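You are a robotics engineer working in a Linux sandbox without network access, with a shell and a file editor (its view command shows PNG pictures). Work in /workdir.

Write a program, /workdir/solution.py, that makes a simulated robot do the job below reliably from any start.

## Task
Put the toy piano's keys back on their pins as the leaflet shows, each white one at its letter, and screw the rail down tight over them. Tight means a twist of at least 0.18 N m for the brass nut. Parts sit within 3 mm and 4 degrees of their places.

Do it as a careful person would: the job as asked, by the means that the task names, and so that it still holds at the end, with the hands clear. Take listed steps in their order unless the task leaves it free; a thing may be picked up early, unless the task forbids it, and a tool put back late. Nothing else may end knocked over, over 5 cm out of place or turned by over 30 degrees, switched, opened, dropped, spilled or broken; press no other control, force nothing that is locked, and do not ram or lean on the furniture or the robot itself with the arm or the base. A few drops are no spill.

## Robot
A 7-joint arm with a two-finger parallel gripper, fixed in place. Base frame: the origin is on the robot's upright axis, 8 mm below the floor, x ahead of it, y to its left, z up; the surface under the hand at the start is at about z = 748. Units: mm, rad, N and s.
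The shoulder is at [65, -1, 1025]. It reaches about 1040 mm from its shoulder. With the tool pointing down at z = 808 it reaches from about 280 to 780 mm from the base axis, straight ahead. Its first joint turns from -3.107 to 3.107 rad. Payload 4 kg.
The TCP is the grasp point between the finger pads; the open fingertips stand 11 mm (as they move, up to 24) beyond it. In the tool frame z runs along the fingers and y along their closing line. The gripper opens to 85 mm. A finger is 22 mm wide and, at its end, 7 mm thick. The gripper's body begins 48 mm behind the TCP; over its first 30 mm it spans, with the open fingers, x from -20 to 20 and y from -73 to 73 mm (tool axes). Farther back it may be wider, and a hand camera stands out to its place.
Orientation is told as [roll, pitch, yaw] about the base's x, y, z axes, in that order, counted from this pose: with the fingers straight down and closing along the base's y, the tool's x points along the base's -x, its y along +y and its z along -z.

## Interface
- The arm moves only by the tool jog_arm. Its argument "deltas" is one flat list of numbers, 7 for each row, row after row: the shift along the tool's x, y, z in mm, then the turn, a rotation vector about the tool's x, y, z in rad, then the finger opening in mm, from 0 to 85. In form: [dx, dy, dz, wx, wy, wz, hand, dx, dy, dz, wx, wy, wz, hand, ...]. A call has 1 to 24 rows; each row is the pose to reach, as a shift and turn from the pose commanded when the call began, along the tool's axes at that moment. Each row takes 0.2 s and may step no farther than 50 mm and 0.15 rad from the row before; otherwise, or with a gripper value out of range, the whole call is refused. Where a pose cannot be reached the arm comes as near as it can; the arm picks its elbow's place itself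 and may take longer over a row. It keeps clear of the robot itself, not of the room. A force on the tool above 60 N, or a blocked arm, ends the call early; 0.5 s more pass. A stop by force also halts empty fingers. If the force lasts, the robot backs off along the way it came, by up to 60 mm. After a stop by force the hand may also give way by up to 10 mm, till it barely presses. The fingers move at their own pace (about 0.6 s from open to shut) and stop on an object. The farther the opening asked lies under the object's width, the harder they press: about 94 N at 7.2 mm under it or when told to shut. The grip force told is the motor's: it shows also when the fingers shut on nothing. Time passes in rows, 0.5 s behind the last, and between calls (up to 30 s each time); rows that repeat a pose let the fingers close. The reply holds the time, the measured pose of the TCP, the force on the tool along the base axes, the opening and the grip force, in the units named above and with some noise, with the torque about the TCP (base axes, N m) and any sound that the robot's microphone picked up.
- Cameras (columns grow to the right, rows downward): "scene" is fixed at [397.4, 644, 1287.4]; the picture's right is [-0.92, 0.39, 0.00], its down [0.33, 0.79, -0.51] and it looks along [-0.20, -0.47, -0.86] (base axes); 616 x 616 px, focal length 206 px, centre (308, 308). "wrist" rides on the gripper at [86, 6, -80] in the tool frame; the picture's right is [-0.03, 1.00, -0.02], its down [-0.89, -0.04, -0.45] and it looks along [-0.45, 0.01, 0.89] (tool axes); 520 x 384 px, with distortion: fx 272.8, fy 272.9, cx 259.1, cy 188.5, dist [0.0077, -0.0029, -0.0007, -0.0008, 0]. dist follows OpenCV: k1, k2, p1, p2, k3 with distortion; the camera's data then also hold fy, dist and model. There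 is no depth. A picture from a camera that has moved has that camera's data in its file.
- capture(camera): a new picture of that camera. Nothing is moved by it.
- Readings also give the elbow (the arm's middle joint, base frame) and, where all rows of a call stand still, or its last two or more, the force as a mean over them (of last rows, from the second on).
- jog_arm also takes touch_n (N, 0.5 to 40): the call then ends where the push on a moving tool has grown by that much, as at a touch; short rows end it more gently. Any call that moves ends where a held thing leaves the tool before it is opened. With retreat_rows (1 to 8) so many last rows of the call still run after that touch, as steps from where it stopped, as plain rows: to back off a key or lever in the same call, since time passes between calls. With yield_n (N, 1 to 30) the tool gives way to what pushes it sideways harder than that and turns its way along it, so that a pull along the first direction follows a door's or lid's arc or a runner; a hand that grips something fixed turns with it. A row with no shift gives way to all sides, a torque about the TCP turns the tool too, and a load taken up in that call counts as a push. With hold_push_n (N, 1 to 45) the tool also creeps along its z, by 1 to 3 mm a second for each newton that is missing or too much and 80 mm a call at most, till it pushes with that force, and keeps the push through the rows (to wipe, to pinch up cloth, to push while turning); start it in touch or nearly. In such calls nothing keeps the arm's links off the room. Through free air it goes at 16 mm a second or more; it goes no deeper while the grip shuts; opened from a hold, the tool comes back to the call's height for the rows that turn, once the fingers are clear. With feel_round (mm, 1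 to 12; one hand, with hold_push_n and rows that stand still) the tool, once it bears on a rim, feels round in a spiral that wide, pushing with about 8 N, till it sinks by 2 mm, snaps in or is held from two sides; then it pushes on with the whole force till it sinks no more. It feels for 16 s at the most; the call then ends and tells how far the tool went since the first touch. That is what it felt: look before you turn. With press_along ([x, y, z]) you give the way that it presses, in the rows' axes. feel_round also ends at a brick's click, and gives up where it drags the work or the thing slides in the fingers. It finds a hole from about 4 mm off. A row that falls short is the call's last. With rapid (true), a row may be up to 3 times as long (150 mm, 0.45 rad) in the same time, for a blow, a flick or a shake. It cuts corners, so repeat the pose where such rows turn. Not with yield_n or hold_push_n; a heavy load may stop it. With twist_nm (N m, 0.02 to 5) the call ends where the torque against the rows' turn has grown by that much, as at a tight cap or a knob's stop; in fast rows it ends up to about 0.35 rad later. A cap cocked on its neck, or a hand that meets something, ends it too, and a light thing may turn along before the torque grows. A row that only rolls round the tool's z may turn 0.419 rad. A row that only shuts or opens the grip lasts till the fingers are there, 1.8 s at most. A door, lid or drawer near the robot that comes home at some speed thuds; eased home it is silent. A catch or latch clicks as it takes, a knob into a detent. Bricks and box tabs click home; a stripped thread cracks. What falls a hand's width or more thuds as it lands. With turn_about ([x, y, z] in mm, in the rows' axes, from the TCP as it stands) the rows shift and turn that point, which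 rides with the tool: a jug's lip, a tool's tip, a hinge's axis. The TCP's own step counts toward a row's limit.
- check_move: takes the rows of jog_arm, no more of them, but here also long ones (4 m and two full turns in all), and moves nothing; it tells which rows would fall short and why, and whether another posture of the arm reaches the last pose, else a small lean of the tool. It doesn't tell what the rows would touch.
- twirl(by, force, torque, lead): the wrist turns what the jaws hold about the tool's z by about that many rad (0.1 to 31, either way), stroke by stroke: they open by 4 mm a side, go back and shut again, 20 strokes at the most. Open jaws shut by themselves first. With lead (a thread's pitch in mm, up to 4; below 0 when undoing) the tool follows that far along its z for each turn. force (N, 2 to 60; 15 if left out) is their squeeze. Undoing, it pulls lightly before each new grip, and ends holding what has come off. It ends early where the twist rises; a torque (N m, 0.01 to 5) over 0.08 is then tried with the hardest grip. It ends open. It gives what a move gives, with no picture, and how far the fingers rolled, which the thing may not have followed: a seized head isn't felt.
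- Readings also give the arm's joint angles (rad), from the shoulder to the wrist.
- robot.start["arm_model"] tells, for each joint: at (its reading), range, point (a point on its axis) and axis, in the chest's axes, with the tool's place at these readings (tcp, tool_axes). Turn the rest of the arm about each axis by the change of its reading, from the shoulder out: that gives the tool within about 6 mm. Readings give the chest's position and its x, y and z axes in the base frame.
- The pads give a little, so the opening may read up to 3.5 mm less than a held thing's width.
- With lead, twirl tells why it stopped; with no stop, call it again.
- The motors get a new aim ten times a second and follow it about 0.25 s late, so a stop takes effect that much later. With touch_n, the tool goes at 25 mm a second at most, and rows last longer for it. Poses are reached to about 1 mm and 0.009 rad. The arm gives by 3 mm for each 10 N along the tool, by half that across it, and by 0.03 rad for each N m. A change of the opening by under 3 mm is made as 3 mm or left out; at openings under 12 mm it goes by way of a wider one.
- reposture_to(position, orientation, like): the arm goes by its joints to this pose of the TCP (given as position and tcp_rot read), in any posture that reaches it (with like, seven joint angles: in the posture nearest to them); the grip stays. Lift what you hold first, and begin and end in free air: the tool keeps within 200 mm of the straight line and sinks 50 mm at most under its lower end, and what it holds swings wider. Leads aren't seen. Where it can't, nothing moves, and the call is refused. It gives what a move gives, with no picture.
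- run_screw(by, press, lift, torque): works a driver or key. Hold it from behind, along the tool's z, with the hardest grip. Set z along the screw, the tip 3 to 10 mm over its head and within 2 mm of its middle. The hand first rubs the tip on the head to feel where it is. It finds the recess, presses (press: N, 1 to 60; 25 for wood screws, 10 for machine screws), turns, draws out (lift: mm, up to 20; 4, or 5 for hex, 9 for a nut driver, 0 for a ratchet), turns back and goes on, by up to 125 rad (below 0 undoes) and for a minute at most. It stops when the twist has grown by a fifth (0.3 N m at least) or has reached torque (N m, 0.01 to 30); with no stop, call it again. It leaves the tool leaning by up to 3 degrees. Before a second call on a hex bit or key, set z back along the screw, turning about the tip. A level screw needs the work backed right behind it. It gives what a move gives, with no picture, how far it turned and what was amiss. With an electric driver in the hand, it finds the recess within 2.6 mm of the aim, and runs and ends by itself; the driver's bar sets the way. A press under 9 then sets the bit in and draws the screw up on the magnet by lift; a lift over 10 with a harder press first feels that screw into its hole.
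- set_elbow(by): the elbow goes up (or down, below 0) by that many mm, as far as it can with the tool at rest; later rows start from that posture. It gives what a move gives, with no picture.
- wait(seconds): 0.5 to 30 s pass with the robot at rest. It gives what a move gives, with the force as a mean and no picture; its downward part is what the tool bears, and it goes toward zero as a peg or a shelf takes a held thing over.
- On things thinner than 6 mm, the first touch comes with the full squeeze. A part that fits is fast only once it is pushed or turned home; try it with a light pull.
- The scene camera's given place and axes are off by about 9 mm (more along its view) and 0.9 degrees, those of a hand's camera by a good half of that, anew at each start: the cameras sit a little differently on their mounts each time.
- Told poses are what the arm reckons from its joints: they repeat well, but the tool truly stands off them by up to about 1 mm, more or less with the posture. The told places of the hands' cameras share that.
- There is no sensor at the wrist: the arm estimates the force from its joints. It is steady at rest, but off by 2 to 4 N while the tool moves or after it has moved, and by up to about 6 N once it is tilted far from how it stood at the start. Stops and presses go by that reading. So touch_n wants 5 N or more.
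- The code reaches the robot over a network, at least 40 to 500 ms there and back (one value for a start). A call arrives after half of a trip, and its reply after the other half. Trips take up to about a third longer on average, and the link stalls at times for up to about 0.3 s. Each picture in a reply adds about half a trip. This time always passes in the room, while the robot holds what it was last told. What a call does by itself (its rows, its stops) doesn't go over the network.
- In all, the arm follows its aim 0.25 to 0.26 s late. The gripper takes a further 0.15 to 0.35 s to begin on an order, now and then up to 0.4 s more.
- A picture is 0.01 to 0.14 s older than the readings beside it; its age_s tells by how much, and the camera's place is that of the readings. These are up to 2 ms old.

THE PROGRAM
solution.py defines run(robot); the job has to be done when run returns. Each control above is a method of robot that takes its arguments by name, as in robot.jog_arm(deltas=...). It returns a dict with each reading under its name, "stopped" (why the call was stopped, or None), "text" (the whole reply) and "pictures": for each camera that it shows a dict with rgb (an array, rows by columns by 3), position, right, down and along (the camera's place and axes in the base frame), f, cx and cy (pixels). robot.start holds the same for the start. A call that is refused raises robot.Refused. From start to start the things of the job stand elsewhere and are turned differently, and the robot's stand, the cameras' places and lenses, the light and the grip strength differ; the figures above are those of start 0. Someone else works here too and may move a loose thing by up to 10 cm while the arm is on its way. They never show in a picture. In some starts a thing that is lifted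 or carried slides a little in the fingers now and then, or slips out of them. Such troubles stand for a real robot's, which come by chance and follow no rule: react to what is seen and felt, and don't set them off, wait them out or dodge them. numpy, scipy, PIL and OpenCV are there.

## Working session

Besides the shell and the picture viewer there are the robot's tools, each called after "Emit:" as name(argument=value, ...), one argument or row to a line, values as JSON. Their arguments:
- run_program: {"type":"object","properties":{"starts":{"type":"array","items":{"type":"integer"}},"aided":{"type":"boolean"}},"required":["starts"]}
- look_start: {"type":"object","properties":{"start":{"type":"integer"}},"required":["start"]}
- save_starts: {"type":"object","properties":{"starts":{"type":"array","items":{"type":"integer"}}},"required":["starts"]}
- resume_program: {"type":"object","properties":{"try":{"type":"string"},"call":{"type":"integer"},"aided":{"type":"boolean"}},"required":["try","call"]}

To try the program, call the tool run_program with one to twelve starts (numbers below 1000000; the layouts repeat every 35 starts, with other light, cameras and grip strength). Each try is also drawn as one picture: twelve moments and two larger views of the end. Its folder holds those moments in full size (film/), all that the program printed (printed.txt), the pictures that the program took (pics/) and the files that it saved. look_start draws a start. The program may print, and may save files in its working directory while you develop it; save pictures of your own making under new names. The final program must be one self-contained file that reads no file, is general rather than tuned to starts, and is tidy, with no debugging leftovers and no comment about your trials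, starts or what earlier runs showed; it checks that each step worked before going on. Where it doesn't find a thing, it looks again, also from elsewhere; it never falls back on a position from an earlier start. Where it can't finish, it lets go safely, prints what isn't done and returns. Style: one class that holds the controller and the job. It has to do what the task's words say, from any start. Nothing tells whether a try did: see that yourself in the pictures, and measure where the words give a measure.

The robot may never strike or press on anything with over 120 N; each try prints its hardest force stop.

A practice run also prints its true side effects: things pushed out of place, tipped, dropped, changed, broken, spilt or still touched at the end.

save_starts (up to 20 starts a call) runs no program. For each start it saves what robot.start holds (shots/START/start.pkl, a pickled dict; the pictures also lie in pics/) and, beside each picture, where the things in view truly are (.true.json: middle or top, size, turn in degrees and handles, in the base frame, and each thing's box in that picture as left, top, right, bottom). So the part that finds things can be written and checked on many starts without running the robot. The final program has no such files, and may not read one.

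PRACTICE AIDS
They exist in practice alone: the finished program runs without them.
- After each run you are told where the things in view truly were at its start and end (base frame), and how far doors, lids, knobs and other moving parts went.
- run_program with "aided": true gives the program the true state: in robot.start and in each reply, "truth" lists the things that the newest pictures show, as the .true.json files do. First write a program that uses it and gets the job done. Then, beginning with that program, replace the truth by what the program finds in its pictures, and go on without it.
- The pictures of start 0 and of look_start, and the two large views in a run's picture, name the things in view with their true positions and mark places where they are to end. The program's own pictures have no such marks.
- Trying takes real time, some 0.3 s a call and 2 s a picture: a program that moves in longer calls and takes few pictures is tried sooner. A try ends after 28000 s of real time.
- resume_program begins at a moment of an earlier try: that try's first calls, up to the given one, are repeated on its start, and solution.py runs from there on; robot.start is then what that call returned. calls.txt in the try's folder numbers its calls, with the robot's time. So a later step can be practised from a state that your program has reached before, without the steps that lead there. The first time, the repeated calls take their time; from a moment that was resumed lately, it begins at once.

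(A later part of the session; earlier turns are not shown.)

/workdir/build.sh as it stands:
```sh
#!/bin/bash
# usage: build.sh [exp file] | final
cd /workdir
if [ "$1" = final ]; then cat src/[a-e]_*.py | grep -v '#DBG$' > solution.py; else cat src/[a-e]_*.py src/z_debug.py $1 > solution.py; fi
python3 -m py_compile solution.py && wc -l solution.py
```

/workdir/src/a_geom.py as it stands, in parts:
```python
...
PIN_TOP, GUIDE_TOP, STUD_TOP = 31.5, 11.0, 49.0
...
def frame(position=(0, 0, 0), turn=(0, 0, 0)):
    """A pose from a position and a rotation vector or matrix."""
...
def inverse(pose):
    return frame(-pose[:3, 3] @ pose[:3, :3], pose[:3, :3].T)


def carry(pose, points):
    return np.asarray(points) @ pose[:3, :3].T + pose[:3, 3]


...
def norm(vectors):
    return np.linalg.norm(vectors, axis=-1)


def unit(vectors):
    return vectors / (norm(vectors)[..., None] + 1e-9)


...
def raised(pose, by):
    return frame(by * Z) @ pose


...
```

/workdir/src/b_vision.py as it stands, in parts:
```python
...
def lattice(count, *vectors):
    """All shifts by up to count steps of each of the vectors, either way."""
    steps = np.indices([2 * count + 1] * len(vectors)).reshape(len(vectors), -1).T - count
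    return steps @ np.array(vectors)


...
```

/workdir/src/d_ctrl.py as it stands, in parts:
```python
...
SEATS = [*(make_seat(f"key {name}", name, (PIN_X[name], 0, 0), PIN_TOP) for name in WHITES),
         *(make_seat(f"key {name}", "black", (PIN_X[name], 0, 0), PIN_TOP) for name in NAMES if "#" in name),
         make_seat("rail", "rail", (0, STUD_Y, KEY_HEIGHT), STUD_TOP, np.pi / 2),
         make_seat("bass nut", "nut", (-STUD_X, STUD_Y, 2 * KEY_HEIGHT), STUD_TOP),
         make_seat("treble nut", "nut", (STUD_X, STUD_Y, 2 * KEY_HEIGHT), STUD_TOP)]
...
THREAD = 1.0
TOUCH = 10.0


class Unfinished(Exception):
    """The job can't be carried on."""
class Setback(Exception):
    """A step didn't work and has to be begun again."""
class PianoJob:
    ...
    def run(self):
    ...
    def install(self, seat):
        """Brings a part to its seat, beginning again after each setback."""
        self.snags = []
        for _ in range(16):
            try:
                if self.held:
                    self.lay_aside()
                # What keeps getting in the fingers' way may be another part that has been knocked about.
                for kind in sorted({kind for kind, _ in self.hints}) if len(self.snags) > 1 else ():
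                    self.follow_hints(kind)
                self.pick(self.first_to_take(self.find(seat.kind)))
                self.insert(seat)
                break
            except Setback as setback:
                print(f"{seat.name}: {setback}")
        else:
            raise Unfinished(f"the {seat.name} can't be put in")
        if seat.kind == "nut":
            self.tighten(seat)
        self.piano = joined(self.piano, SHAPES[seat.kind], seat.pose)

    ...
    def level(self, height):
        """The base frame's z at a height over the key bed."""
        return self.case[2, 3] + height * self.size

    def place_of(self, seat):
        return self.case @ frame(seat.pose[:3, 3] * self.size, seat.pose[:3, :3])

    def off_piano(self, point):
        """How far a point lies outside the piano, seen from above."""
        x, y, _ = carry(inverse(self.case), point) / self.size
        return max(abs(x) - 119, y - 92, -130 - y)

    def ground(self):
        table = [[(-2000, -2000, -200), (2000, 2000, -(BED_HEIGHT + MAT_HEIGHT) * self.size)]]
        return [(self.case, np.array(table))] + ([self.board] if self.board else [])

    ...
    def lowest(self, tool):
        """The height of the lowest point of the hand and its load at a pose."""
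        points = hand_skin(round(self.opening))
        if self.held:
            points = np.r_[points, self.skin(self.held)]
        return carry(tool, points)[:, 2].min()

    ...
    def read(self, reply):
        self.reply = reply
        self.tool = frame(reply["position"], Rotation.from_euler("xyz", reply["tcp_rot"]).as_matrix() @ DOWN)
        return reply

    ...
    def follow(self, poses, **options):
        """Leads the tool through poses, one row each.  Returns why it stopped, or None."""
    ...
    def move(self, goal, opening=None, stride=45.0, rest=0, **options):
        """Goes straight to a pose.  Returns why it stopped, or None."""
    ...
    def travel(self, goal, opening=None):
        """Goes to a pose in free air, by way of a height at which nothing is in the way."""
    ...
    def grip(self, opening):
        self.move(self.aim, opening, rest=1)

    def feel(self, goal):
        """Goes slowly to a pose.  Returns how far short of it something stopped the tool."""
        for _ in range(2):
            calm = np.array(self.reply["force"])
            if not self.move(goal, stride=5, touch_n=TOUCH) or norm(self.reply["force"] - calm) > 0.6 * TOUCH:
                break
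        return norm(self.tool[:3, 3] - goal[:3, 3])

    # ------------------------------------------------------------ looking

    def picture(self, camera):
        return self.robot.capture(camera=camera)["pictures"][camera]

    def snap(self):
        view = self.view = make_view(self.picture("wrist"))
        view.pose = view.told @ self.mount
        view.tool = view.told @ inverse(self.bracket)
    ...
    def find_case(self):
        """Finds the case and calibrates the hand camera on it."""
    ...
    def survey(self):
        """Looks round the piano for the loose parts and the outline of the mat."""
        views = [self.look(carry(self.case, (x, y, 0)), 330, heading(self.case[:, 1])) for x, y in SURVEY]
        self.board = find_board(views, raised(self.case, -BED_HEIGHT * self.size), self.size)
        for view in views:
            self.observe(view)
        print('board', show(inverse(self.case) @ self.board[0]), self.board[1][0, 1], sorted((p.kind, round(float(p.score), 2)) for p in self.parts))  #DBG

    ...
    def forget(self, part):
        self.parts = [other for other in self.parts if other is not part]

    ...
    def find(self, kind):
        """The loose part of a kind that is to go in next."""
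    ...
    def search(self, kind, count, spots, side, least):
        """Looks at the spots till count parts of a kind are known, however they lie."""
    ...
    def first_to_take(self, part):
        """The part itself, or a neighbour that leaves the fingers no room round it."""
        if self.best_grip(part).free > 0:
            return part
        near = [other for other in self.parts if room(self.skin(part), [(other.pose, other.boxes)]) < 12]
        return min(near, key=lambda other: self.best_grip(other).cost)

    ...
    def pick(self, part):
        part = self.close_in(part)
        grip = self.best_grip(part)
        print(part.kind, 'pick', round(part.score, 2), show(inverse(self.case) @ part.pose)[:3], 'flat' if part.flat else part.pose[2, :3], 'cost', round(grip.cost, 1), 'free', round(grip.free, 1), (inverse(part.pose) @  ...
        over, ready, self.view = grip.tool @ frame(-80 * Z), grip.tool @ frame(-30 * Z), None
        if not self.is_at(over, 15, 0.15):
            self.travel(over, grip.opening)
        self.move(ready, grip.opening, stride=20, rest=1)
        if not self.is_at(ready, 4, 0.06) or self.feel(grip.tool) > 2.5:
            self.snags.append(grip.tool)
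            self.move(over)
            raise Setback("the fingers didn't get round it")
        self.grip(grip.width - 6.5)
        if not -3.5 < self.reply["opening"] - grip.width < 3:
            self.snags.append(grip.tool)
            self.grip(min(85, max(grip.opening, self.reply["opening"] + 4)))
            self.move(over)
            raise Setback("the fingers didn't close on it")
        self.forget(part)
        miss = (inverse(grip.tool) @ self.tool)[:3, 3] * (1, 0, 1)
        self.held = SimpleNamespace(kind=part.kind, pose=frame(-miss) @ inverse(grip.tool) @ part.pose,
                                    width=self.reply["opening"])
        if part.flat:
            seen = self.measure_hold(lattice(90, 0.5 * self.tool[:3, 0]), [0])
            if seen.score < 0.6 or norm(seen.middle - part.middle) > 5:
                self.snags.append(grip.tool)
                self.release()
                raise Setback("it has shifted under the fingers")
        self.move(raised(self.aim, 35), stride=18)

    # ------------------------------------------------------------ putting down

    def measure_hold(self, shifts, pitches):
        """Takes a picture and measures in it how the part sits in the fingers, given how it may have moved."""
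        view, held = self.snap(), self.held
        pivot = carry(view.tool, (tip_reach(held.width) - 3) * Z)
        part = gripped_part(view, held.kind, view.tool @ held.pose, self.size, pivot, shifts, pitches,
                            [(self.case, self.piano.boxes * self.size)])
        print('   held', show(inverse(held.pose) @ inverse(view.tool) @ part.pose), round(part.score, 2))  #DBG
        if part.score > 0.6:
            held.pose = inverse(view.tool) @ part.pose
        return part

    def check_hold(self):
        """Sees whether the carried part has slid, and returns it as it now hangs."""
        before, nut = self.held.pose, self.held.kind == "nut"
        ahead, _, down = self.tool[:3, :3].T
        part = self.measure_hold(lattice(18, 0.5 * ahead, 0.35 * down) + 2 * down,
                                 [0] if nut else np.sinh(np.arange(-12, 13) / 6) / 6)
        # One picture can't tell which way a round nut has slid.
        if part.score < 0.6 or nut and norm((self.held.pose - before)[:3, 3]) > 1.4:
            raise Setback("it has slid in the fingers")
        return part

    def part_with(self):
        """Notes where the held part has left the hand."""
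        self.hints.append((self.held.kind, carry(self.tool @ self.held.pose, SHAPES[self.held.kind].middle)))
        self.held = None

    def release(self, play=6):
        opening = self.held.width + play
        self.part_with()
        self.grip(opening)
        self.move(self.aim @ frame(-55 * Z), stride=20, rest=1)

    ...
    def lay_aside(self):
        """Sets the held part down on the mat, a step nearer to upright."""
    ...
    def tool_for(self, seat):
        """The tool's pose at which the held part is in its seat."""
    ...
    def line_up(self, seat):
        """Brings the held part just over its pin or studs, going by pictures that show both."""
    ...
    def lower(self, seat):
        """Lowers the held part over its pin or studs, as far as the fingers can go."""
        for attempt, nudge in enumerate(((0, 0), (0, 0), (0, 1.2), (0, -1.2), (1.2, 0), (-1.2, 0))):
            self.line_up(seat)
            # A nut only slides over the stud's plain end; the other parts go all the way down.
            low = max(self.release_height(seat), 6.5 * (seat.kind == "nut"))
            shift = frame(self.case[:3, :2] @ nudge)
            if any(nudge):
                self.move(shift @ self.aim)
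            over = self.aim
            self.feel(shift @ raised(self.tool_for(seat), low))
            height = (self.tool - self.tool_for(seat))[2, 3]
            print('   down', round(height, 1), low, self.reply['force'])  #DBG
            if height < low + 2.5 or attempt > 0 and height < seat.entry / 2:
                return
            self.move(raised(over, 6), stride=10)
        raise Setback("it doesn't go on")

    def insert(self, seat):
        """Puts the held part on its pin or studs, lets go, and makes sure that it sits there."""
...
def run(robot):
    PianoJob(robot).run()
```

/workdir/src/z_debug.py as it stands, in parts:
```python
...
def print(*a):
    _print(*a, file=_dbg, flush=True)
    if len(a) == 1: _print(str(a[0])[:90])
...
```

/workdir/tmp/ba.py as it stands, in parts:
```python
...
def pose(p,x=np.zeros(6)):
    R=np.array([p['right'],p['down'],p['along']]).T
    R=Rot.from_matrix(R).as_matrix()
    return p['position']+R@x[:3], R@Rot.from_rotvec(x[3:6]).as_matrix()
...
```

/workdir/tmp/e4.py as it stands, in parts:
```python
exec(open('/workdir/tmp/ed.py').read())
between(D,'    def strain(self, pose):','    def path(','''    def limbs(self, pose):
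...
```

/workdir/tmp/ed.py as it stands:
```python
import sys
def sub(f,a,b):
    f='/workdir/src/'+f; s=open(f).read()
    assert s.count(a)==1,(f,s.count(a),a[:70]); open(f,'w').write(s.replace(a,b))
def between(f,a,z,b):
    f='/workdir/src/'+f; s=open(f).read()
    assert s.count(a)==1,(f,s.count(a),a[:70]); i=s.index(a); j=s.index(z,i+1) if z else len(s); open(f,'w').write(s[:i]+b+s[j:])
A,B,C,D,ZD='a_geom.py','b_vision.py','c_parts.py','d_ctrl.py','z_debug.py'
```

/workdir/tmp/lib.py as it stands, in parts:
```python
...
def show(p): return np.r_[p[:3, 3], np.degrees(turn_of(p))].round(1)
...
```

```bash
cd /workdir; cat > src/exp10.py <<'E'
def experiment(job):
    job.find_case(); job.survey()
    for seat in SEATS[-2:]:
      try:
        job.pick(job.first_to_take(job.find('nut')))
        for nudge in ((0, 2), (2, 0), (-1.5, -1.5), (0, -3)):
            job.line_up(seat)
            shift = frame(job.case[:3, :2] @ nudge)
            job.move(shift @ job.aim); over = job.aim
            job.feel(shift @ raised(job.tool_for(seat), 6.5))
            print('touch', nudge, show(inverse(job.case) @ job.tool)[:3] - show(inverse(job.case) @ job.tool_for(seat))[:3], job.reply['force'])
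            if (job.tool - job.tool_for(seat))[2, 3] > 9:
                t = job.reply['clock']
                st = job.follow([job.aim] * 3, hold_push_n=8, feel_round=4)
                print('felt', st, round(job.reply['clock'] - t, 1), show(inverse(job.case) @ job.tool)[:3] - show(inverse(job.case) @ job.tool_for(seat))[:3], job.reply['force'])
                job.aim = job.tool
            job.move(raised(job.aim, 16), stride=8)
        job.lay_aside()
      except Setback as s:
        print('setback', s)
        if job.held: job.lay_aside()
E
./build.sh src/exp10.py
```

```text
1666 solution.py
```

Emit:
run_program(
  starts=[62],
  aided=true,
)

```text
start 62: the program ran to its end; ended at 162 s after 86 calls; force stops 0; side effects: toy nut1 is still touched; picture: runs/020_start62/film.png
truly, at the start (base frame, mm): white piano key middle [574.0, 394.0, 762.0], turned 135.0 degrees; black piano key middle [214.0, 541.0, 767.0], turned -60.0 degrees; white piano key middle [225.0, 728.0, 762.0], turned -41.0 degrees; black piano key middle [128.0, 573.0, 767.0], turned -69.0 degrees; white piano key middle [534.0, 409.0, 762.0], turned -39.0 degrees; white piano key middle [215.0, 776.0, 762.0], turned 134.0 degrees; black piano key middle [110.0, 619.0, 767.0], turned 139.0 degrees; white piano key middle [275.0, 683.0, 762.0], turned 126.0 degrees; black piano key middle [422.0, 310.0, 767.0], turned 152.0 degrees; white piano key middle [699.0, 280.0, 753.0], turned -60.0 degrees; black piano key middle [456.0, 252.0, 767.0], turned -2.0 degrees; white piano key middle [600.0, 348.0, 762.0], turned 124.0 degrees; white piano key middle [285.0, 641.0, 762.0], turned 130.0 degrees; stop rail middle [301.0, 397.0, 762.0], turned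 142.0 degrees; brass nut middle [563.0, 241.0, 760.0], turned 147.0 degrees; brass nut middle [426.0, 201.0, 760.0], turned -168.0 degrees
truly, at the end (base frame, mm): white piano key middle [715.0, 221.0, 753.0], turned 153.0 degrees; black piano key middle [214.0, 541.0, 767.0], turned -60.0 degrees; white piano key middle [225.0, 728.0, 762.0], turned -41.0 degrees; black piano key middle [128.0, 573.0, 767.0], turned -69.0 degrees; white piano key middle [215.0, 776.0, 762.0], turned 134.0 degrees; black piano key middle [110.0, 619.0, 767.0], turned 139.0 degrees; white piano key middle [275.0, 683.0, 762.0], turned 126.0 degrees; black piano key middle [562.0, 70.0, 758.0], turned 134.0 degrees; white piano key middle [754.0, 217.0, 753.0], turned -30.0 degrees; black piano key middle [585.0, 64.0, 750.0], turned -159.0 degrees; white piano key middle [727.0, 198.0, 753.0], turned 153.0 degrees; white piano key middle [285.0, 641.0, 762.0], turned 130.0 degrees; stop rail middle [295.0, 390.0, 762.0], turned 138.0 degrees; brass nut middle [492.0, 313.0, 820.0], turned 153.0 degrees; toy piano case middle [533.0, 209.0, 785.0], turned -46.0 degrees; blue project board middle [370.0, 489.0, 749.0], turned -45.0 degrees
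real 263 cpu 19 pics 29
```

```bash
cd /workdir && cut -c1-170 runs/020_start62/dbg.txt | tail -n +3; grep -n feel_round runs/020_start62/replies.txt | sed -e 's/joint angles=\[[^]]*\]//' | cut -c1-1100
```

```text
nut pick 0.87 [311.6 -92.5 -18.5] flat cost 0.0 free 5.8 [-0.  0. 28.] t 47.9
   held [-0.8 -0.7 -0.3  0.2 -0.2 -0. ] 0.95
   held [-0.1 -0.1 -0.1  0.  -0.1 -0. ] 0.91
   case [-0.   0.4 -0.   0.   0.   0.1] 0.9
   held [-0.5 -0.4 -0.7  0.1 -0.1 -0. ] 0.92
   case [ 0.3  0.3 -0.   0.   0.   0.1] 0.9
touch (0, 2) [-0.3  3.1 12.1] [0.5, -0.1, 5.7]
felt stopped in row 3: it sank and bears again, or is held from two sides; the commanded pose is now the measured one 8.4 [ 0.  -2.7  5.2] [1.4, 0.0, 1.7]
   held [ 0.2  0.1 -0.1  0.  -0.1 -0. ] 0.91
   case [-0.4 -0.7 -0.   0.   0.   0.2] 0.88
   held [ 0.  -0.1 -0.   0.  -0.   0. ] 0.91
   case [-0.2 -0.4 -0.   0.   0.   0. ] 0.93
touch (2, 0) [ 2.   0.9 12.1] [1.7, -1.3, 6.5]
felt stopped in row 3: it sank and bears again, or is held from two sides; the commanded pose is now the measured one 5.2 [ 0.5 -3.1  5.1] [0.9, 0.3, 0.9]
   held [ 0.8  0.  -0.8  0.1  0.1  0. ] 0.79
   case [ 0.6  0.1 -0.   0.   0.   0.1] 0.36
setback it slipped out of the fingers
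examine nut [427. 198. 756.] 0.95 ('nut', np.float64(0.96), array([426., 201., 760.]), array([-0.  ,  0.02,  1.  ]))
examine nut [339. 585. 816.] 0.95 ('nut', np.float64(0.97), array([340., 583., 820.]), array([-0.01,  0.01,  1.  ]))
nut pick 0.97 [-87.1  -5.1  41.8] [-0.01  0.01  1.  ] cost 0.0 free 17.0 [ 0.  0. 28.] t 132.6
   held [-1.  -2.6 -5.9  0.1  0.2  0. ] 0.84
setback it has slid in the fingers
spots [2.2 2.  2.4 3.2 3.8 4.1 4.7 4.8 4.3 3.9 3.2 2.7]
lay aside [209.7 -96.1 -18.4] lean [0. 0.] [0. 0. 1.]
45:45 jog_arm _run_code/<module>/run/experiment/follow {'deltas': (3, [0.0, 0.0, 0.0, 0.0, 0.0, 0.0, 18.45]), 'hold_push_n': 8, 'feel_round': 4} -> stopped=stopped in row 3: it sank and bears again, or is held from two sides; the commanded pose is now the measured one clock=76.1 position=[350.1, 615.8, 840.2] tcp_rot=[0.0, -0.012, -2.346] force=[1.4, 0.0, 1.7] mean force=[0.7, -0.07, 7.38] wrist_torque=[-0.05, 0.3, -0.07] opening=24.4 grasp_force=40.7  elbow=[199.2, 351.0, 1211.1] joints allow a turn about the tool's z of=[2.967, -3.491] the tool went since the first touch=[-3.8, -4.3, -7.0] stopped in row 3=it sank and bears again, or is held from two sides; the commanded pose is now the measured one TEXT 0]] | stopped in row 3: it sank and bears again, or is held from two sides; the commanded pose is now the measured one
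53:53 jog_arm _run_code/<module>/run/experiment/follow {'deltas': (3, [0.0, 0.0, 0.0, 0.0, 0.0, 0.0, 18.45]), 'hold_push_n': 8, 'feel_round': 4} -> stopped=stopped in row 3: it sank and bears again, or is held from two sides; the commanded pose is now the measured one clock=87.8 position=[348.5, 614.6, 840.3] tcp_rot=[0.0, -0.004, -2.335] force=[0.9, 0.3, 0.9] mean force=[1.0, -0.07, 7.09] wrist_torque=[0.12, -0.01, 0.1] opening=23.9 grasp_force=39.0  elbow=[197.1, 349.0, 1216.1] joints allow a turn about the tool's z of=[2.967, -3.491] the tool went since the first touch=[-3.9, -1.9, -7.1] stopped in row 3=it sank and bears again, or is held from two sides; the commanded pose is now the measured one TEXT 0]] | stopped in row 3: it sank and bears again, or is held from two sides; the commanded pose is now the measured one
```

View /workdir/runs/020_start62/film.png

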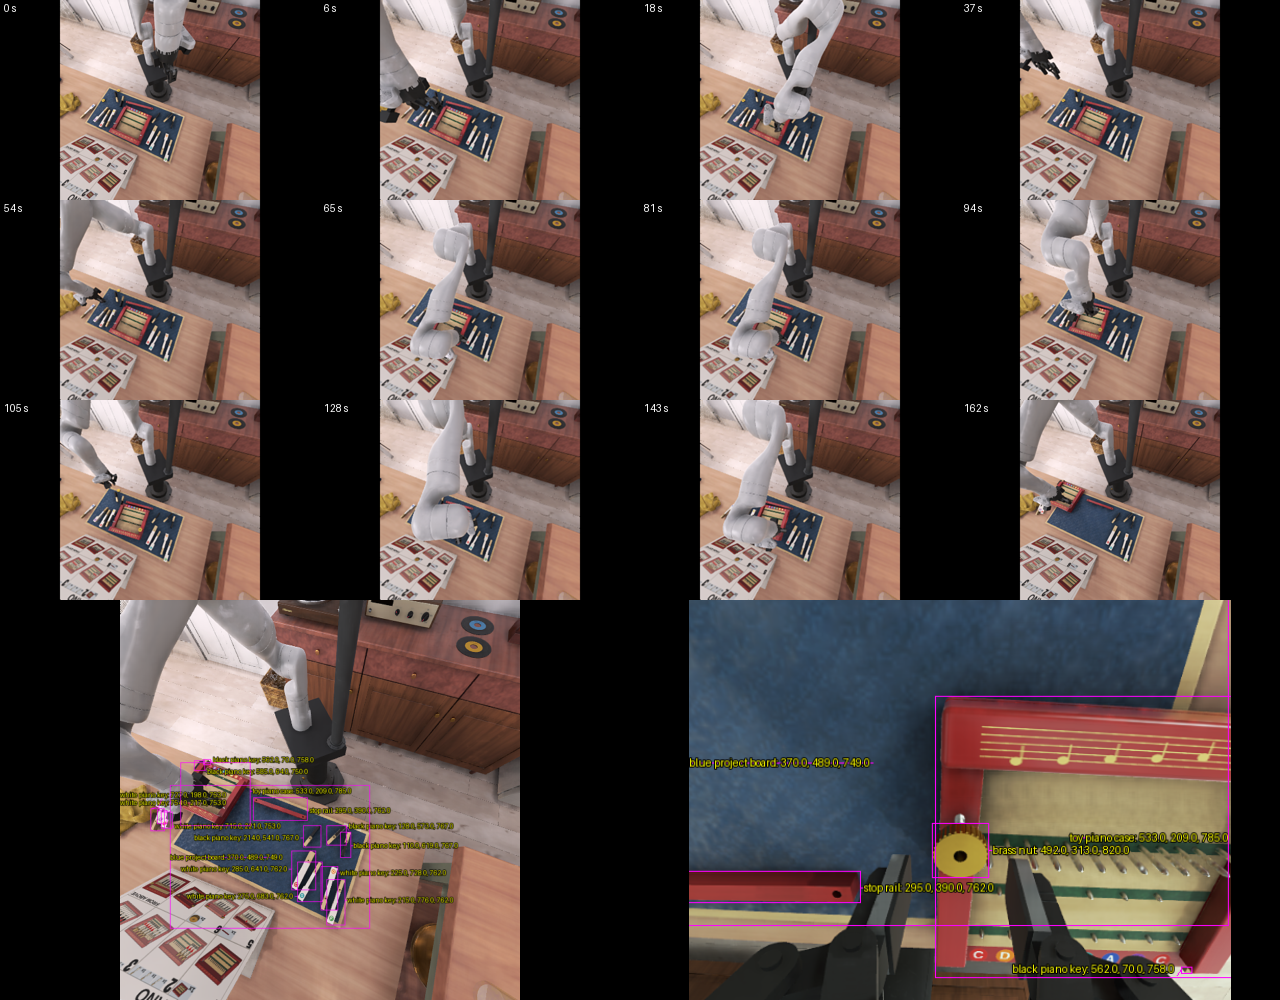

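```bash
cd /workdir && cat tmp/rep.sh; python3 - <<'E'
import re
for l in open('/workdir/runs/020_start62/replies.txt').read().split('\n')[42:86]:
    if ' PIC ' in l: print(l.split()[0],'PIC'); continue
    g=lambda p:(re.search(p,l) or [0,''])[1]
    print(l.split()[0], '/'.join(l.split()[2].split('/')[-4:-1]), g(r'stopped=(.{0,30}?) '), g(r' position=(\[.*?\])'), 'F',g(r' force=(\[.*?\])'), g(r'mean force=(\[.*?\])'), g(r'wrist_torque=(\[.*?\])'), g(r'opening=(\S+)'))
E
```

```text
#!/bin/bash
# rep.sh run from to
sed -n "$2,$3p" /workdir/runs/$1/replies.txt | sed -E "s/ (joint angles|elbow|wrist_torque|mean force|joints allow a turn about the tool's z of)=\[[^]]*\]//g; s/jog_arm //; s/\/move\/follow//; s/stopped=None //; s/'deltas': //; s/; the commanded pose now lies on the row's line, as far along as the tool got//; s/position=//; s/tcp_rot=//; s/grasp_force/gf/; s/, /,/g; s/\/snap\/picture//" | cut -c1-${4:-230}
43 run/experiment/move None [352.6, 620.0, 851.4] F [0.2, 0.0, -0.5]  [0.17, 0.12, 0.05] 24.4
44 experiment/feel/move None [353.9, 620.1, 847.1] F [0.5, -0.1, 5.7]  [0.1, 0.24, -0.02] 24.4
45 <module>/run/experiment stopped [350.1, 615.8, 840.2] F [1.4, 0.0, 1.7] [0.7, -0.07, 7.38] [-0.05, 0.3, -0.07] 24.4
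46 run/experiment/move None [350.1, 615.9, 856.4] F [0.5, 0.3, 0.1]  [0.04, 0.1, -0.02] 24.4
47 line_up/travel/move None [351.9, 617.9, 863.5] F [0.9, -0.2, -1.4]  [0.15, 0.24, -0.05] 24.4
48 PIC
49 line_up/travel/move None [350.5, 616.8, 851.1] F [0.5, -0.5, -0.1]  [-0.05, 0.1, -0.05] 24.4
50 PIC
51 run/experiment/move None [352.6, 616.0, 851.5] F [0.9, 0.0, 0.3]  [-0.16, 0.14, -0.07] 24.4
52 experiment/feel/move None [352.4, 616.4, 847.3] F [1.7, -1.3, 6.5]  [-0.05, 0.17, 0.02] 24.4
53 <module>/run/experiment stopped [348.5, 614.6, 840.3] F [0.9, 0.3, 0.9] [1.0, -0.07, 7.09] [0.12, -0.01, 0.1] 23.9
54 run/experiment/move None [349.1, 613.5, 852.9] F [1.8, -2.1, -9.7]  [0.16, 0.26, -0.08] 24.4
55 line_up/travel/move None [348.7, 619.9, 864.6] F [0.1, 2.6, -7.4]  [0.28, 0.39, 0.07] 24.4
56 PIC
57 look_from/travel/move stopped [365.2, 534.2, 986.8] F [1.2, -0.6, 0.5]  [-0.03, 0.21, -0.02] 17.6
58 look_from/travel/move None [337.0, 495.2, 975.3] F [0.3, -0.2, -0.8]  [0.04, 0.27, -0.08] 17.6
59 PIC
60 look_from/travel/move None [424.8, 184.5, 884.9] F [0.4, 0.4, 0.3]  [-0.14, 0.16, -0.15] 17.6
61 PIC
62 look_from/travel/move None [421.6, 204.6, 885.7] F [0.8, -1.4, 0.1]  [0.13, 0.25, -0.04] 17.6
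63 look_from/travel/move None [420.9, 210.1, 884.7] F [0.8, 0.0, 1.3]  [0.05, 0.15, 0.02] 17.6
64 PIC
65 look_from/travel/move None [440.1, 200.1, 885.3] F [0.1, -0.4, 0.0]  [0.12, 0.02, -0.12] 17.6
66 PIC
67 look_from/travel/move None [345.3, 573.4, 944.8] F [-0.1, -0.5, 0.3]  [-0.06, 0.07, -0.07] 17.6
68 PIC
69 look_from/travel/move None [331.5, 587.1, 945.1] F [1.6, -0.5, 0.5]  [0.05, 0.37, -0.1] 17.6
70 look_from/travel/move None [327.2, 591.2, 945.7] F [0.8, -0.2, 0.6]  [-0.12, 0.24, -0.03] 17.6
71 PIC
72 look_from/travel/move None [339.8, 576.5, 944.8] F [-0.4, -0.8, 1.5]  [-0.01, -0.03, -0.08] 17.6
73 PIC
74 pick/travel/move None [341.1, 582.0, 921.1] F [-0.3, -0.6, 0.2]  [0.14, 0.04, -0.04] 41.6
75 experiment/pick/move None [339.5, 582.6, 871.0] F [0.6, 0.3, 0.3]  [0.02, 0.18, 0.11] 41.6
76 pick/feel/move None [339.7, 582.9, 840.5] F [0.3, -0.3, 0.0]  [0.05, 0.19, 0.02] 41.6
77 pick/grip/move None [340.0, 582.8, 840.8] F [2.3, -1.4, 0.8] [1.0, -0.93, 0.69] [0.08, 0.1, -0.01] 24.8
78 experiment/pick/move None [340.4, 583.2, 876.4] F [1.0, -1.3, -8.8]  [0.26, 0.54, -0.04] 25.6
79 line_up/travel/move None [496.5, 474.1, 863.1] F [-0.8, 3.5, -4.6]  [0.06, 0.31, -0.12] 25.2
80 line_up/travel/move None [496.3, 472.9, 862.4] F [0.1, 2.9, -5.1]  [-0.05, 0.42, -0.12] 25.2
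81 PIC
82 lay_aside/travel/move None [490.2, 313.1, 864.2] F [-1.1, 3.7, -6.5]  [-0.12, 0.36, -0.1] 25.2
83 lay_aside/travel/move None [493.4, 314.6, 833.8] F [-3.2, -1.2, 22.0]  [0.07, 0.22, -0.04] 23.7
84 lay_aside/feel/move stopped [495.0, 315.4, 812.9] F [0.2, 0.9, -2.9]  [-0.34, 0.26, -0.05] 23.2
85 release/grip/move None [494.7, 315.2, 811.4] F [-0.2, -0.3, 1.1] [0.06, -0.44, 0.22] [-0.11, -0.14, -0.05] 39.2
86 lay_aside/release/move None [494.1, 315.0, 866.8] F [0.2, -0.1, -0.1]  [-0.09, 0.1, -0.14] 39.2
```

```bash
cd /workdir && cp -r src tmp/src_bak3 && python3 - <<'E'
exec(open('tmp/ed.py').read())
sub(D,'''                self.pick(self.first_to_take(self.find(seat.kind)))
                self.insert(seat)
                break
''','''                part = self.find(seat.kind)
                if self.is_on_stud(part, seat):
                    self.forget(part)
                else:
                    self.pick(self.first_to_take(part))
                    self.insert(seat)
                break
''')
sub(D,'''    def ground(self):
''','''    def is_on_stud(self, part, seat):
        return part.kind == "nut" and part.pose[2, 2] > 0.97 and norm((part.pose - self.place_of(seat))[:2, 3]) < 4

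    def ground(self):
''')
between(D,'''    def feel(self, goal):''','''    # ------------------------------------------------------------ looking''','''    def feel(self, goal, touch=10.0):
        """Goes slowly to a pose.  Returns how far short of it something stopped the tool."""
        for _ in range(2):
            calm = np.array(self.reply["force"])
            if not self.move(goal, stride=5, touch_n=touch) or norm(self.reply["force"] - calm) > 0.6 * touch:
                break
        return norm(self.tool[:3, 3] - goal[:3, 3])

''')
sub(D,'''TOUCH = 10.0
''','')
sub(D,'''                raise Setback("it has shifted under the fingers")
        self.move(raised(self.aim, 35), stride=18)
''','''                raise Setback("it has shifted under the fingers")
        down, up = self.aim, raised(self.aim, 35)
        if self.off_piano(part.middle) < 10 and self.feel(up, 6.0) > 5:
            self.snags.append(grip.tool)
            self.feel(down)
            self.release()
            raise Setback("it is caught in the piano")
        self.move(up, stride=18)
''')
sub(D,'''        if part.score > 0.6:
            held.pose = inverse(view.tool) @ part.pose
''','''        # One picture can't tell which way a round nut has slid.
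        if part.score > 0.6 and held.kind != "nut":
            held.pose = inverse(view.tool) @ part.pose
''')
between(D,'''        before, nut = self.held.pose, self.held.kind == "nut"''','''    def part_with''','''        ahead, _, down = self.tool[:3, :3].T
        part = self.measure_hold(lattice(18, 0.5 * ahead, 0.35 * down) + 2 * down,
                                 [0] if self.held.kind == "nut" else np.sinh(np.arange(-12, 13) / 6) / 6)
        off, sight = (part.pose - self.view.tool @ self.held.pose)[:3, 3], part.middle - self.view.pose[:3, 3]
        if part.score < 0.6 or norm(np.cross(off, unit(sight))) > 2.2:
            raise Setback("it has slid in the fingers")
        return part

''')
sub(D,'''                return
            self.move(raised(over, 6), stride=10)
''','''                return
            if seat.kind == "nut" and "it sank" in (self.move(self.aim, rest=2, hold_push_n=7, feel_round=5) or ""):
                print('   sank', show(inverse(self.case) @ self.tool)[:3] - show(inverse(self.case) @ self.tool_for(seat))[:3])  #DBG
                return
            self.move(raised(over, 6), stride=10)
''')
E
grep -n TOUCH src/*.py; cat src/exp7.py src/exp9.py
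```

```text
def experiment(job):
    rng = np.random.default_rng(int(job.reply['position'][0] * 10))
    job.find_case(); job.survey()
    for _ in range(3):
        job.install(job.todo[0]); job.todo.pop(0)
    for n, part in enumerate(list(job.parts)):
        try:
            job.pick(part)
            job.move(raised(job.aim, 43))
            kind = job.held.kind
            if n % 5 == 4 and kind != 'rail':
                g = job.aim.copy(); g[:2, 3] = carry(job.case, (rng.uniform(-90, 90), rng.uniform(-80, 0), 0))[:2]
                job.travel(g)
            t = rng.uniform(-1, 1) * 0.7 * (Y if kind == 'nut' else X)
            job.move(swung(job.aim, carry(job.aim, 25 * Z), job.aim[:3, :3] @ t))
            job.held = None; job.grip(45)
            job.move(raised(job.aim, 30))
        except Setback as e:
            job.held = None; print('sb', e)
    T = {}
    for x, y in SURVEY + [(0, 0)]:
        job.look(carry(job.case, (x, y, 0)), 300, heading(job.case[:, 1]))
        for t in job.robot.log[-1]['truth']:
            if t['name'] in ('white piano key', 'black piano key', 'stop rail', 'brass nut') and t.get('tilt', 0) > 8: T[tuple(t['centre'])] = t
    for t in T.values():
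        m = np.array(t['centre'])
        a = heading(m) + rng.uniform(-1, 1); across = np.cross([np.cos(a), np.sin(a), 0], Z)
        over = grip_pose(m + 110 * Z, across, -Z, 85) @ frame(-20 * X)
        for side in (-85, 85, 0):
            job.look_from(job.within_reach(frame(side * across - 30 * Z * (side == 0)) @ over, m), 85)
            job.robot.log[-1]['target'] = t
def set_as(job, turn):
    def best_lean():
        shape, tool = SHAPES[job.held.kind], inverse(job.held.pose)
        skin, hand = shape.skin * job.size, carry(tool, hand_skin(round(job.held.width + 6)))
        lean = frame(turn=turn)
        foot, knuckle = (carry(lean, points)[:, 2].min() for points in (skin, hand))
        return frame(-carry(lean, shape.middle * job.size) * (1, 1, 0) - min(foot, knuckle + 1) * Z) @ lean
    job.best_lean = best_lean
    try: job.lay_aside()
    finally: del job.best_lean
def with_holds(job, kind, holds):
    g = globals(); old = g['bar_holds'], g['nut_holds']
    part = job.find(kind)
    g['bar_holds'] = g['nut_holds'] = lambda *a: holds
    try: job.pick(part)
    finally: g['bar_holds'], g['nut_holds'] = old
def experiment(job):
    job.find_case(); job.survey()
    for _ in range(6):
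        job.install(job.todo[0]); job.todo.pop(0)
    def a():
        with_holds(job, 'B', tipping_holds(0, np.array([0, -37, 3.]), Z, Y, 12.2)[:1])
        set_as(job, np.pi / 2 * X)
        with_holds(job, 'B', [(0, np.array([0, -37, 6.5]), *h[2:]) for h in tipping_holds(0, 0 * Z, Y, -Z, 12.2)])
        set_as(job, np.pi * Y)
    def side(kind, s):
        job.pick(min((p for p in job.known(kind) if p.flat), key=lambda p: job.best_grip(p).cost)); set_as(job, s * 1.04 * Y)
    for step in (lambda: side('black', 1), lambda: side('black', -1), a, lambda: side('rail', 1)):
        try: step()
        except Setback as e: print('setup: %s' % e)
    job.look(job.case[:3, 3], 380, heading(job.case[:, 1]))
    print('SETUP DONE %d' % job.robot.n)
    job.tighten = lambda seat: None
    while len(job.todo) > 2 and len(job.robot.log) < 230:
        job.install(job.todo[0]); job.todo.pop(0)
```

```bash
cd /workdir && cat > src/exp11.py <<'E'
def experiment(job):
    rng = np.random.default_rng(int(job.reply['position'][0] * 10) % 100000)
    n = [0]; old = job.snap
    def snap():
        n[0] += 1
        if n[0] > 260: raise Unfinished('too many pictures')
        return old()
    job.snap = snap
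    drops = {SEATS[i].name for i in (rng.integers(1, 8), rng.integers(8, 13), rng.integers(12, 14), rng.integers(14, 16))}
    line_up = job.line_up
    def dropper(seat):
        if seat.name in drops:
            drops.discard(seat.name)
            goal = raised(job.tool_for(seat), seat.entry * job.size + 16)
            back = unit((job.tool - goal)[:3, 3] * (1, 1, 0)) * rng.uniform(15, 90)
            goal = frame(back) @ goal
            job.travel(raised(goal, max(0, job.level(STUD_TOP) + 12 - job.lowest(goal))))
            print('DROP %s %s' % (seat.name, carry(inverse(job.case), (job.tool @ job.held.pose)[:3, 3]).round()))
            o = job.opening; job.part_with(); job.grip(o + 20); job.grip(o)
            raise Setback('dropped')
        line_up(seat)
    job.line_up = dropper
    job.tighten = lambda seat: None
    job.run()
E
./build.sh src/exp11.py
```

```text
1684 solution.py
```

Emit:
run_program(
  starts=[42,46,48],
  aided=true,
)

```text
start 42: the program ran to its end; ended at 1811 s after 772 calls; force stops 0; side effects: none; picture: runs/021_start42/film.png
truly, at the start (base frame, mm): white piano key middle [275.0, 596.0, 753.0], turned 122.0 degrees; black piano key middle [204.0, 434.0, 759.0], turned 158.0 degrees; white piano key middle [594.0, 240.0, 753.0], turned 139.0 degrees; black piano key middle [165.0, 503.0, 759.0], turned -4.0 degrees; white piano key middle [637.0, 153.0, 753.0], turned 131.0 degrees; white piano key middle [220.0, 625.0, 753.0], turned -45.0 degrees; black piano key middle [117.0, 506.0, 759.0], turned -7.0 degrees; white piano key middle [568.0, 269.0, 753.0], turned -39.0 degrees; black piano key middle [421.0, 204.0, 759.0], turned 132.0 degrees; white piano key middle [215.0, 683.0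, 753.0], turned -45.0 degrees; black piano key middle [467.0, 186.0, 759.0], turned -52.0 degrees; white piano key middle [541.0, 331.0, 753.0], turned 147.0 degrees; white piano key middle [307.0, 554.0, 753.0], turned 133.0 degrees; stop rail middle [294.0, 318.0, 753.0], turned -50.0 degrees; brass nut middle [547.0, 72.0, 752.0], turned -27.0 degrees; brass nut middle [505.0, 33.0, 752.0], turned 7.0 degrees
truly, at the end (base frame, mm): white piano key middle [333.0, 457.0, 771.0], turned -46.0 degrees; black piano key middle [137.0, 153.0, 52.0], turned -84.0 degrees; white piano key middle [349.0, 441.0, 771.0], turned -46.0 degrees; black piano key middle [402.0, 416.0, 776.0], turned -47.0 degrees; white piano key middle [365.0, 424.0, 771.0], turned -46.0 degrees; white piano key middle [380.0, 408.0, 771.0], turned -46.0 degrees; black piano key middle [374.0, 446.0, 776.0], turned -45.0 degrees; white piano key middle [396.0, 391.0, 771.0], turned -46.0 degrees; black piano key middle [438.0, 379.0, 776.0], turned -45.0 degrees; white piano key middle [412.0, 374.0, 771.0], turned -46.0 degrees; black piano key middle [355.0, 466.0, 776.0], turned -47.0 degrees; white piano key middle [429.0, 357.0, 771.0], turned -46.0 degrees; white piano key middle [444.0, 341.0, 771.0], turned -46.0 degrees; stop rail middle [432.0, 441.0, 789.0], turned -46.0 degrees; brass nut middle [565.0, 237.0, 752.0], turned 11.0 degrees; toy piano case middle [401.0, 411.0, 778.0], turned -46.0 degrees
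DROP key B [141. -35.  59.]
key B: dropped
DROP key G# [ 66. -32.  60.]
key G#: dropped
DROP key A# [ -5. -27.  60.]
key A#: dropped
key A#: the fingers didn't get round it
key A#: the fingers didn't get round it
key A#: the fingers didn't get round it
key A#: it is no longer where it was
key A#: the fingers didn't close on it
key A#: it has slid in the fingers
DROP treble nut [162. -16.  64.]
treble nut: dropped
treble nut: the fingers didn't close on it
Stopped: too many pictures. Not done: treble nut.
real 2637 cpu 530 pics 262

start 46: the program ran to its end; ended at 1040 s after 574 calls; force stops 0; side effects: none; picture: runs/021_start46/film.png
truly, at the start (base frame, mm): white piano key middle [175.0, 600.0, 762.0], turned -59.0 degrees; black piano key middle [91.0, 483.0, 768.0], turned -4.0 degrees; white piano key middle [407.0, 401.0, 762.0], turned -37.0 degrees; black piano key middle [34.0, 499.0, 768.0], turned 132.0 degrees; white piano key middle [36.0, 743.0, 760.0], turned 2.0 degrees; white piano key middle [533.0, 317.0, 762.0], turned 118.0 degrees; black piano key middle [9.0, 570.0, 768.0], turned 142.0 degrees; white piano key middle [155.0, 652.0, 762.0], turned 129.0 degrees; black piano key middle [345.0, 269.0, 768.0], turned -43.0 degrees; white piano key middle [560.0, 254.0, 762.0], turned -99.0 degrees; black piano key middle [382.0, 213.0, 768.0], turned -2.0 degrees; white piano key middle [465.0, 371.0, 762.0], turned 150.0 degrees; white piano key middle [97.0, 674.0, 762.0], turned -30.0 degrees; stop rail middle [159.0, 358.0, 762.0], turned 146.0 degrees; brass nut middle [242.0, 243.0, 761.0], turned 126.0 degrees; brass nut middle [282.0, 211.0, 761.0], turned 155.0 degrees
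truly, at the end (base frame, mm): white piano key middle [210.0, 507.0, 780.0], turned -40.0 degrees; black piano key middle [231.0, 518.0, 785.0], turned -39.0 degrees; white piano key middle [227.0, 492.0, 780.0], turned -41.0 degrees; black piano key middle [281.0, 474.0, 785.0], turned -42.0 degrees; white piano key middle [244.0, 477.0, 780.0], turned -41.0 degrees; white piano key middle [261.0, 464.0, 780.0], turned -41.0 degrees; black piano key middle [300.0, 459.0, 785.0], turned -41.0 degrees; white piano key middle [278.0, 449.0, 780.0], turned -41.0 degrees; black piano key middle [252.0, 500.0, 785.0], turned -41.0 degrees; white piano key middle [295.0, 434.0, 780.0], turned -41.0 degrees; black piano key middle [320.0, 441.0, 785.0], turned -41.0 degrees; white piano key middle [312.0, 420.0, 780.0], turned -41.0 degrees; white piano key middle [329.0, 405.0, 780.0], turned -41.0 degrees; stop rail middle [308.0, 501.0, 798.0], turned -41.0 degrees; brass nut middle [385.0, 435.0, 819.0], turned 176.0 degrees; brass nut middle [231.0, 567.0, 819.0], turned 159.0 degrees
DROP key high C [35.  7. 60.]
key high C: dropped
DROP key C# [ 14. -33.  57.]
key C#: dropped
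key C#: it has to be taken another way
key A#: it has to be taken another way
DROP rail [ -6. -36.  62.]
rail: dropped
rail: it has to be taken another way
DROP bass nut [-88.  10.  61.]
bass nut: dropped
real 1227 cpu 179 pics 156

start 48: the program ran to its end; ended at 933 s after 542 calls; force stops 0; side effects: none; picture: runs/021_start48/film.png
truly, at the start (base frame, mm): white piano key middle [246.0, 543.0, 767.0], turned -55.0 degrees; black piano key middle [179.0, 383.0, 772.0], turned 173.0 degrees; white piano key middle [596.0, 199.0, 767.0], turned 117.0 degrees; black piano key middle [127.0, 445.0, 772.0], turned 131.0 degrees; white piano key middle [164.0, 622.0, 767.0], turned -9.0 degrees; white piano key middle [555.0, 254.0, 767.0], turned -36.0 degrees; black piano key middle [116.0, 522.0, 772.0], turned 170.0 degrees; white piano key middle [680.0, 181.0, 767.0], turned -76.0 degrees; black piano key middle [445.0, 156.0, 772.0], turned -75.0 degrees; white piano key middle [309.0, 503.0, 767.0], turned 145.0 degrees; black piano key middle [467.0, 97.0, 772.0], turned 107.0 degrees; white piano key middle [203.0, 561.0, 767.0], turned 133.0 degrees; white piano key middle [521.0, 282.0, 767.0], turned -42.0 degrees; stop rail middle [273.0, 235.0, 767.0], turned 137.0 degrees; brass nut middle [581.0, 11.0, 756.0], turned -138.0 degrees; brass nut middle [610.0, 66.0, 756.0], turned -109.0 degrees
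truly, at the end (base frame, mm): white piano key middle [319.0, 403.0, 784.0], turned -43.0 degrees; black piano key middle [389.0, 368.0, 789.0], turned -43.0 degrees; white piano key middle [336.0, 388.0, 784.0], turned -44.0 degrees; black piano key middle [408.0, 350.0, 789.0], turned -44.0 degrees; white piano key middle [352.0, 373.0, 784.0], turned -44.0 degrees; white piano key middle [368.0, 358.0, 784.0], turned -43.0 degrees; black piano key middle [426.0, 333.0, 789.0], turned -43.0 degrees; white piano key middle [384.0, 343.0, 784.0], turned -44.0 degrees; black piano key middle [340.0, 413.0, 789.0], turned -44.0 degrees; white piano key middle [401.0, 327.0, 784.0], turned -44.0 degrees; black piano key middle [360.0, 395.0, 789.0], turned -43.0 degrees; white piano key middle [417.0, 312.0, 784.0], turned -43.0 degrees; white piano key middle [433.0, 296.0, 784.0], turned -43.0 degrees; stop rail middle [417.0, 393.0, 802.0], turned 137.0 degrees; brass nut middle [342.0, 463.0, 824.0], turned -98.0 degrees; brass nut middle [491.0, 323.0, 824.0], turned 170.0 degrees
DROP key E [-50.   2.  58.]
key E: dropped
key B: the fingers didn't close on it
key B: it is no longer where it was
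DROP key D# [-64.  -4.  58.]
key D#: dropped
key D#: it has to be taken another way
DROP key A# [77. -3. 59.]
key A#: dropped
DROP treble nut [124.  16.  63.]
treble nut: dropped
treble nut: it has to be taken another way
treble nut: it has to be taken another way
real 1115 cpu 102 pics 137
```

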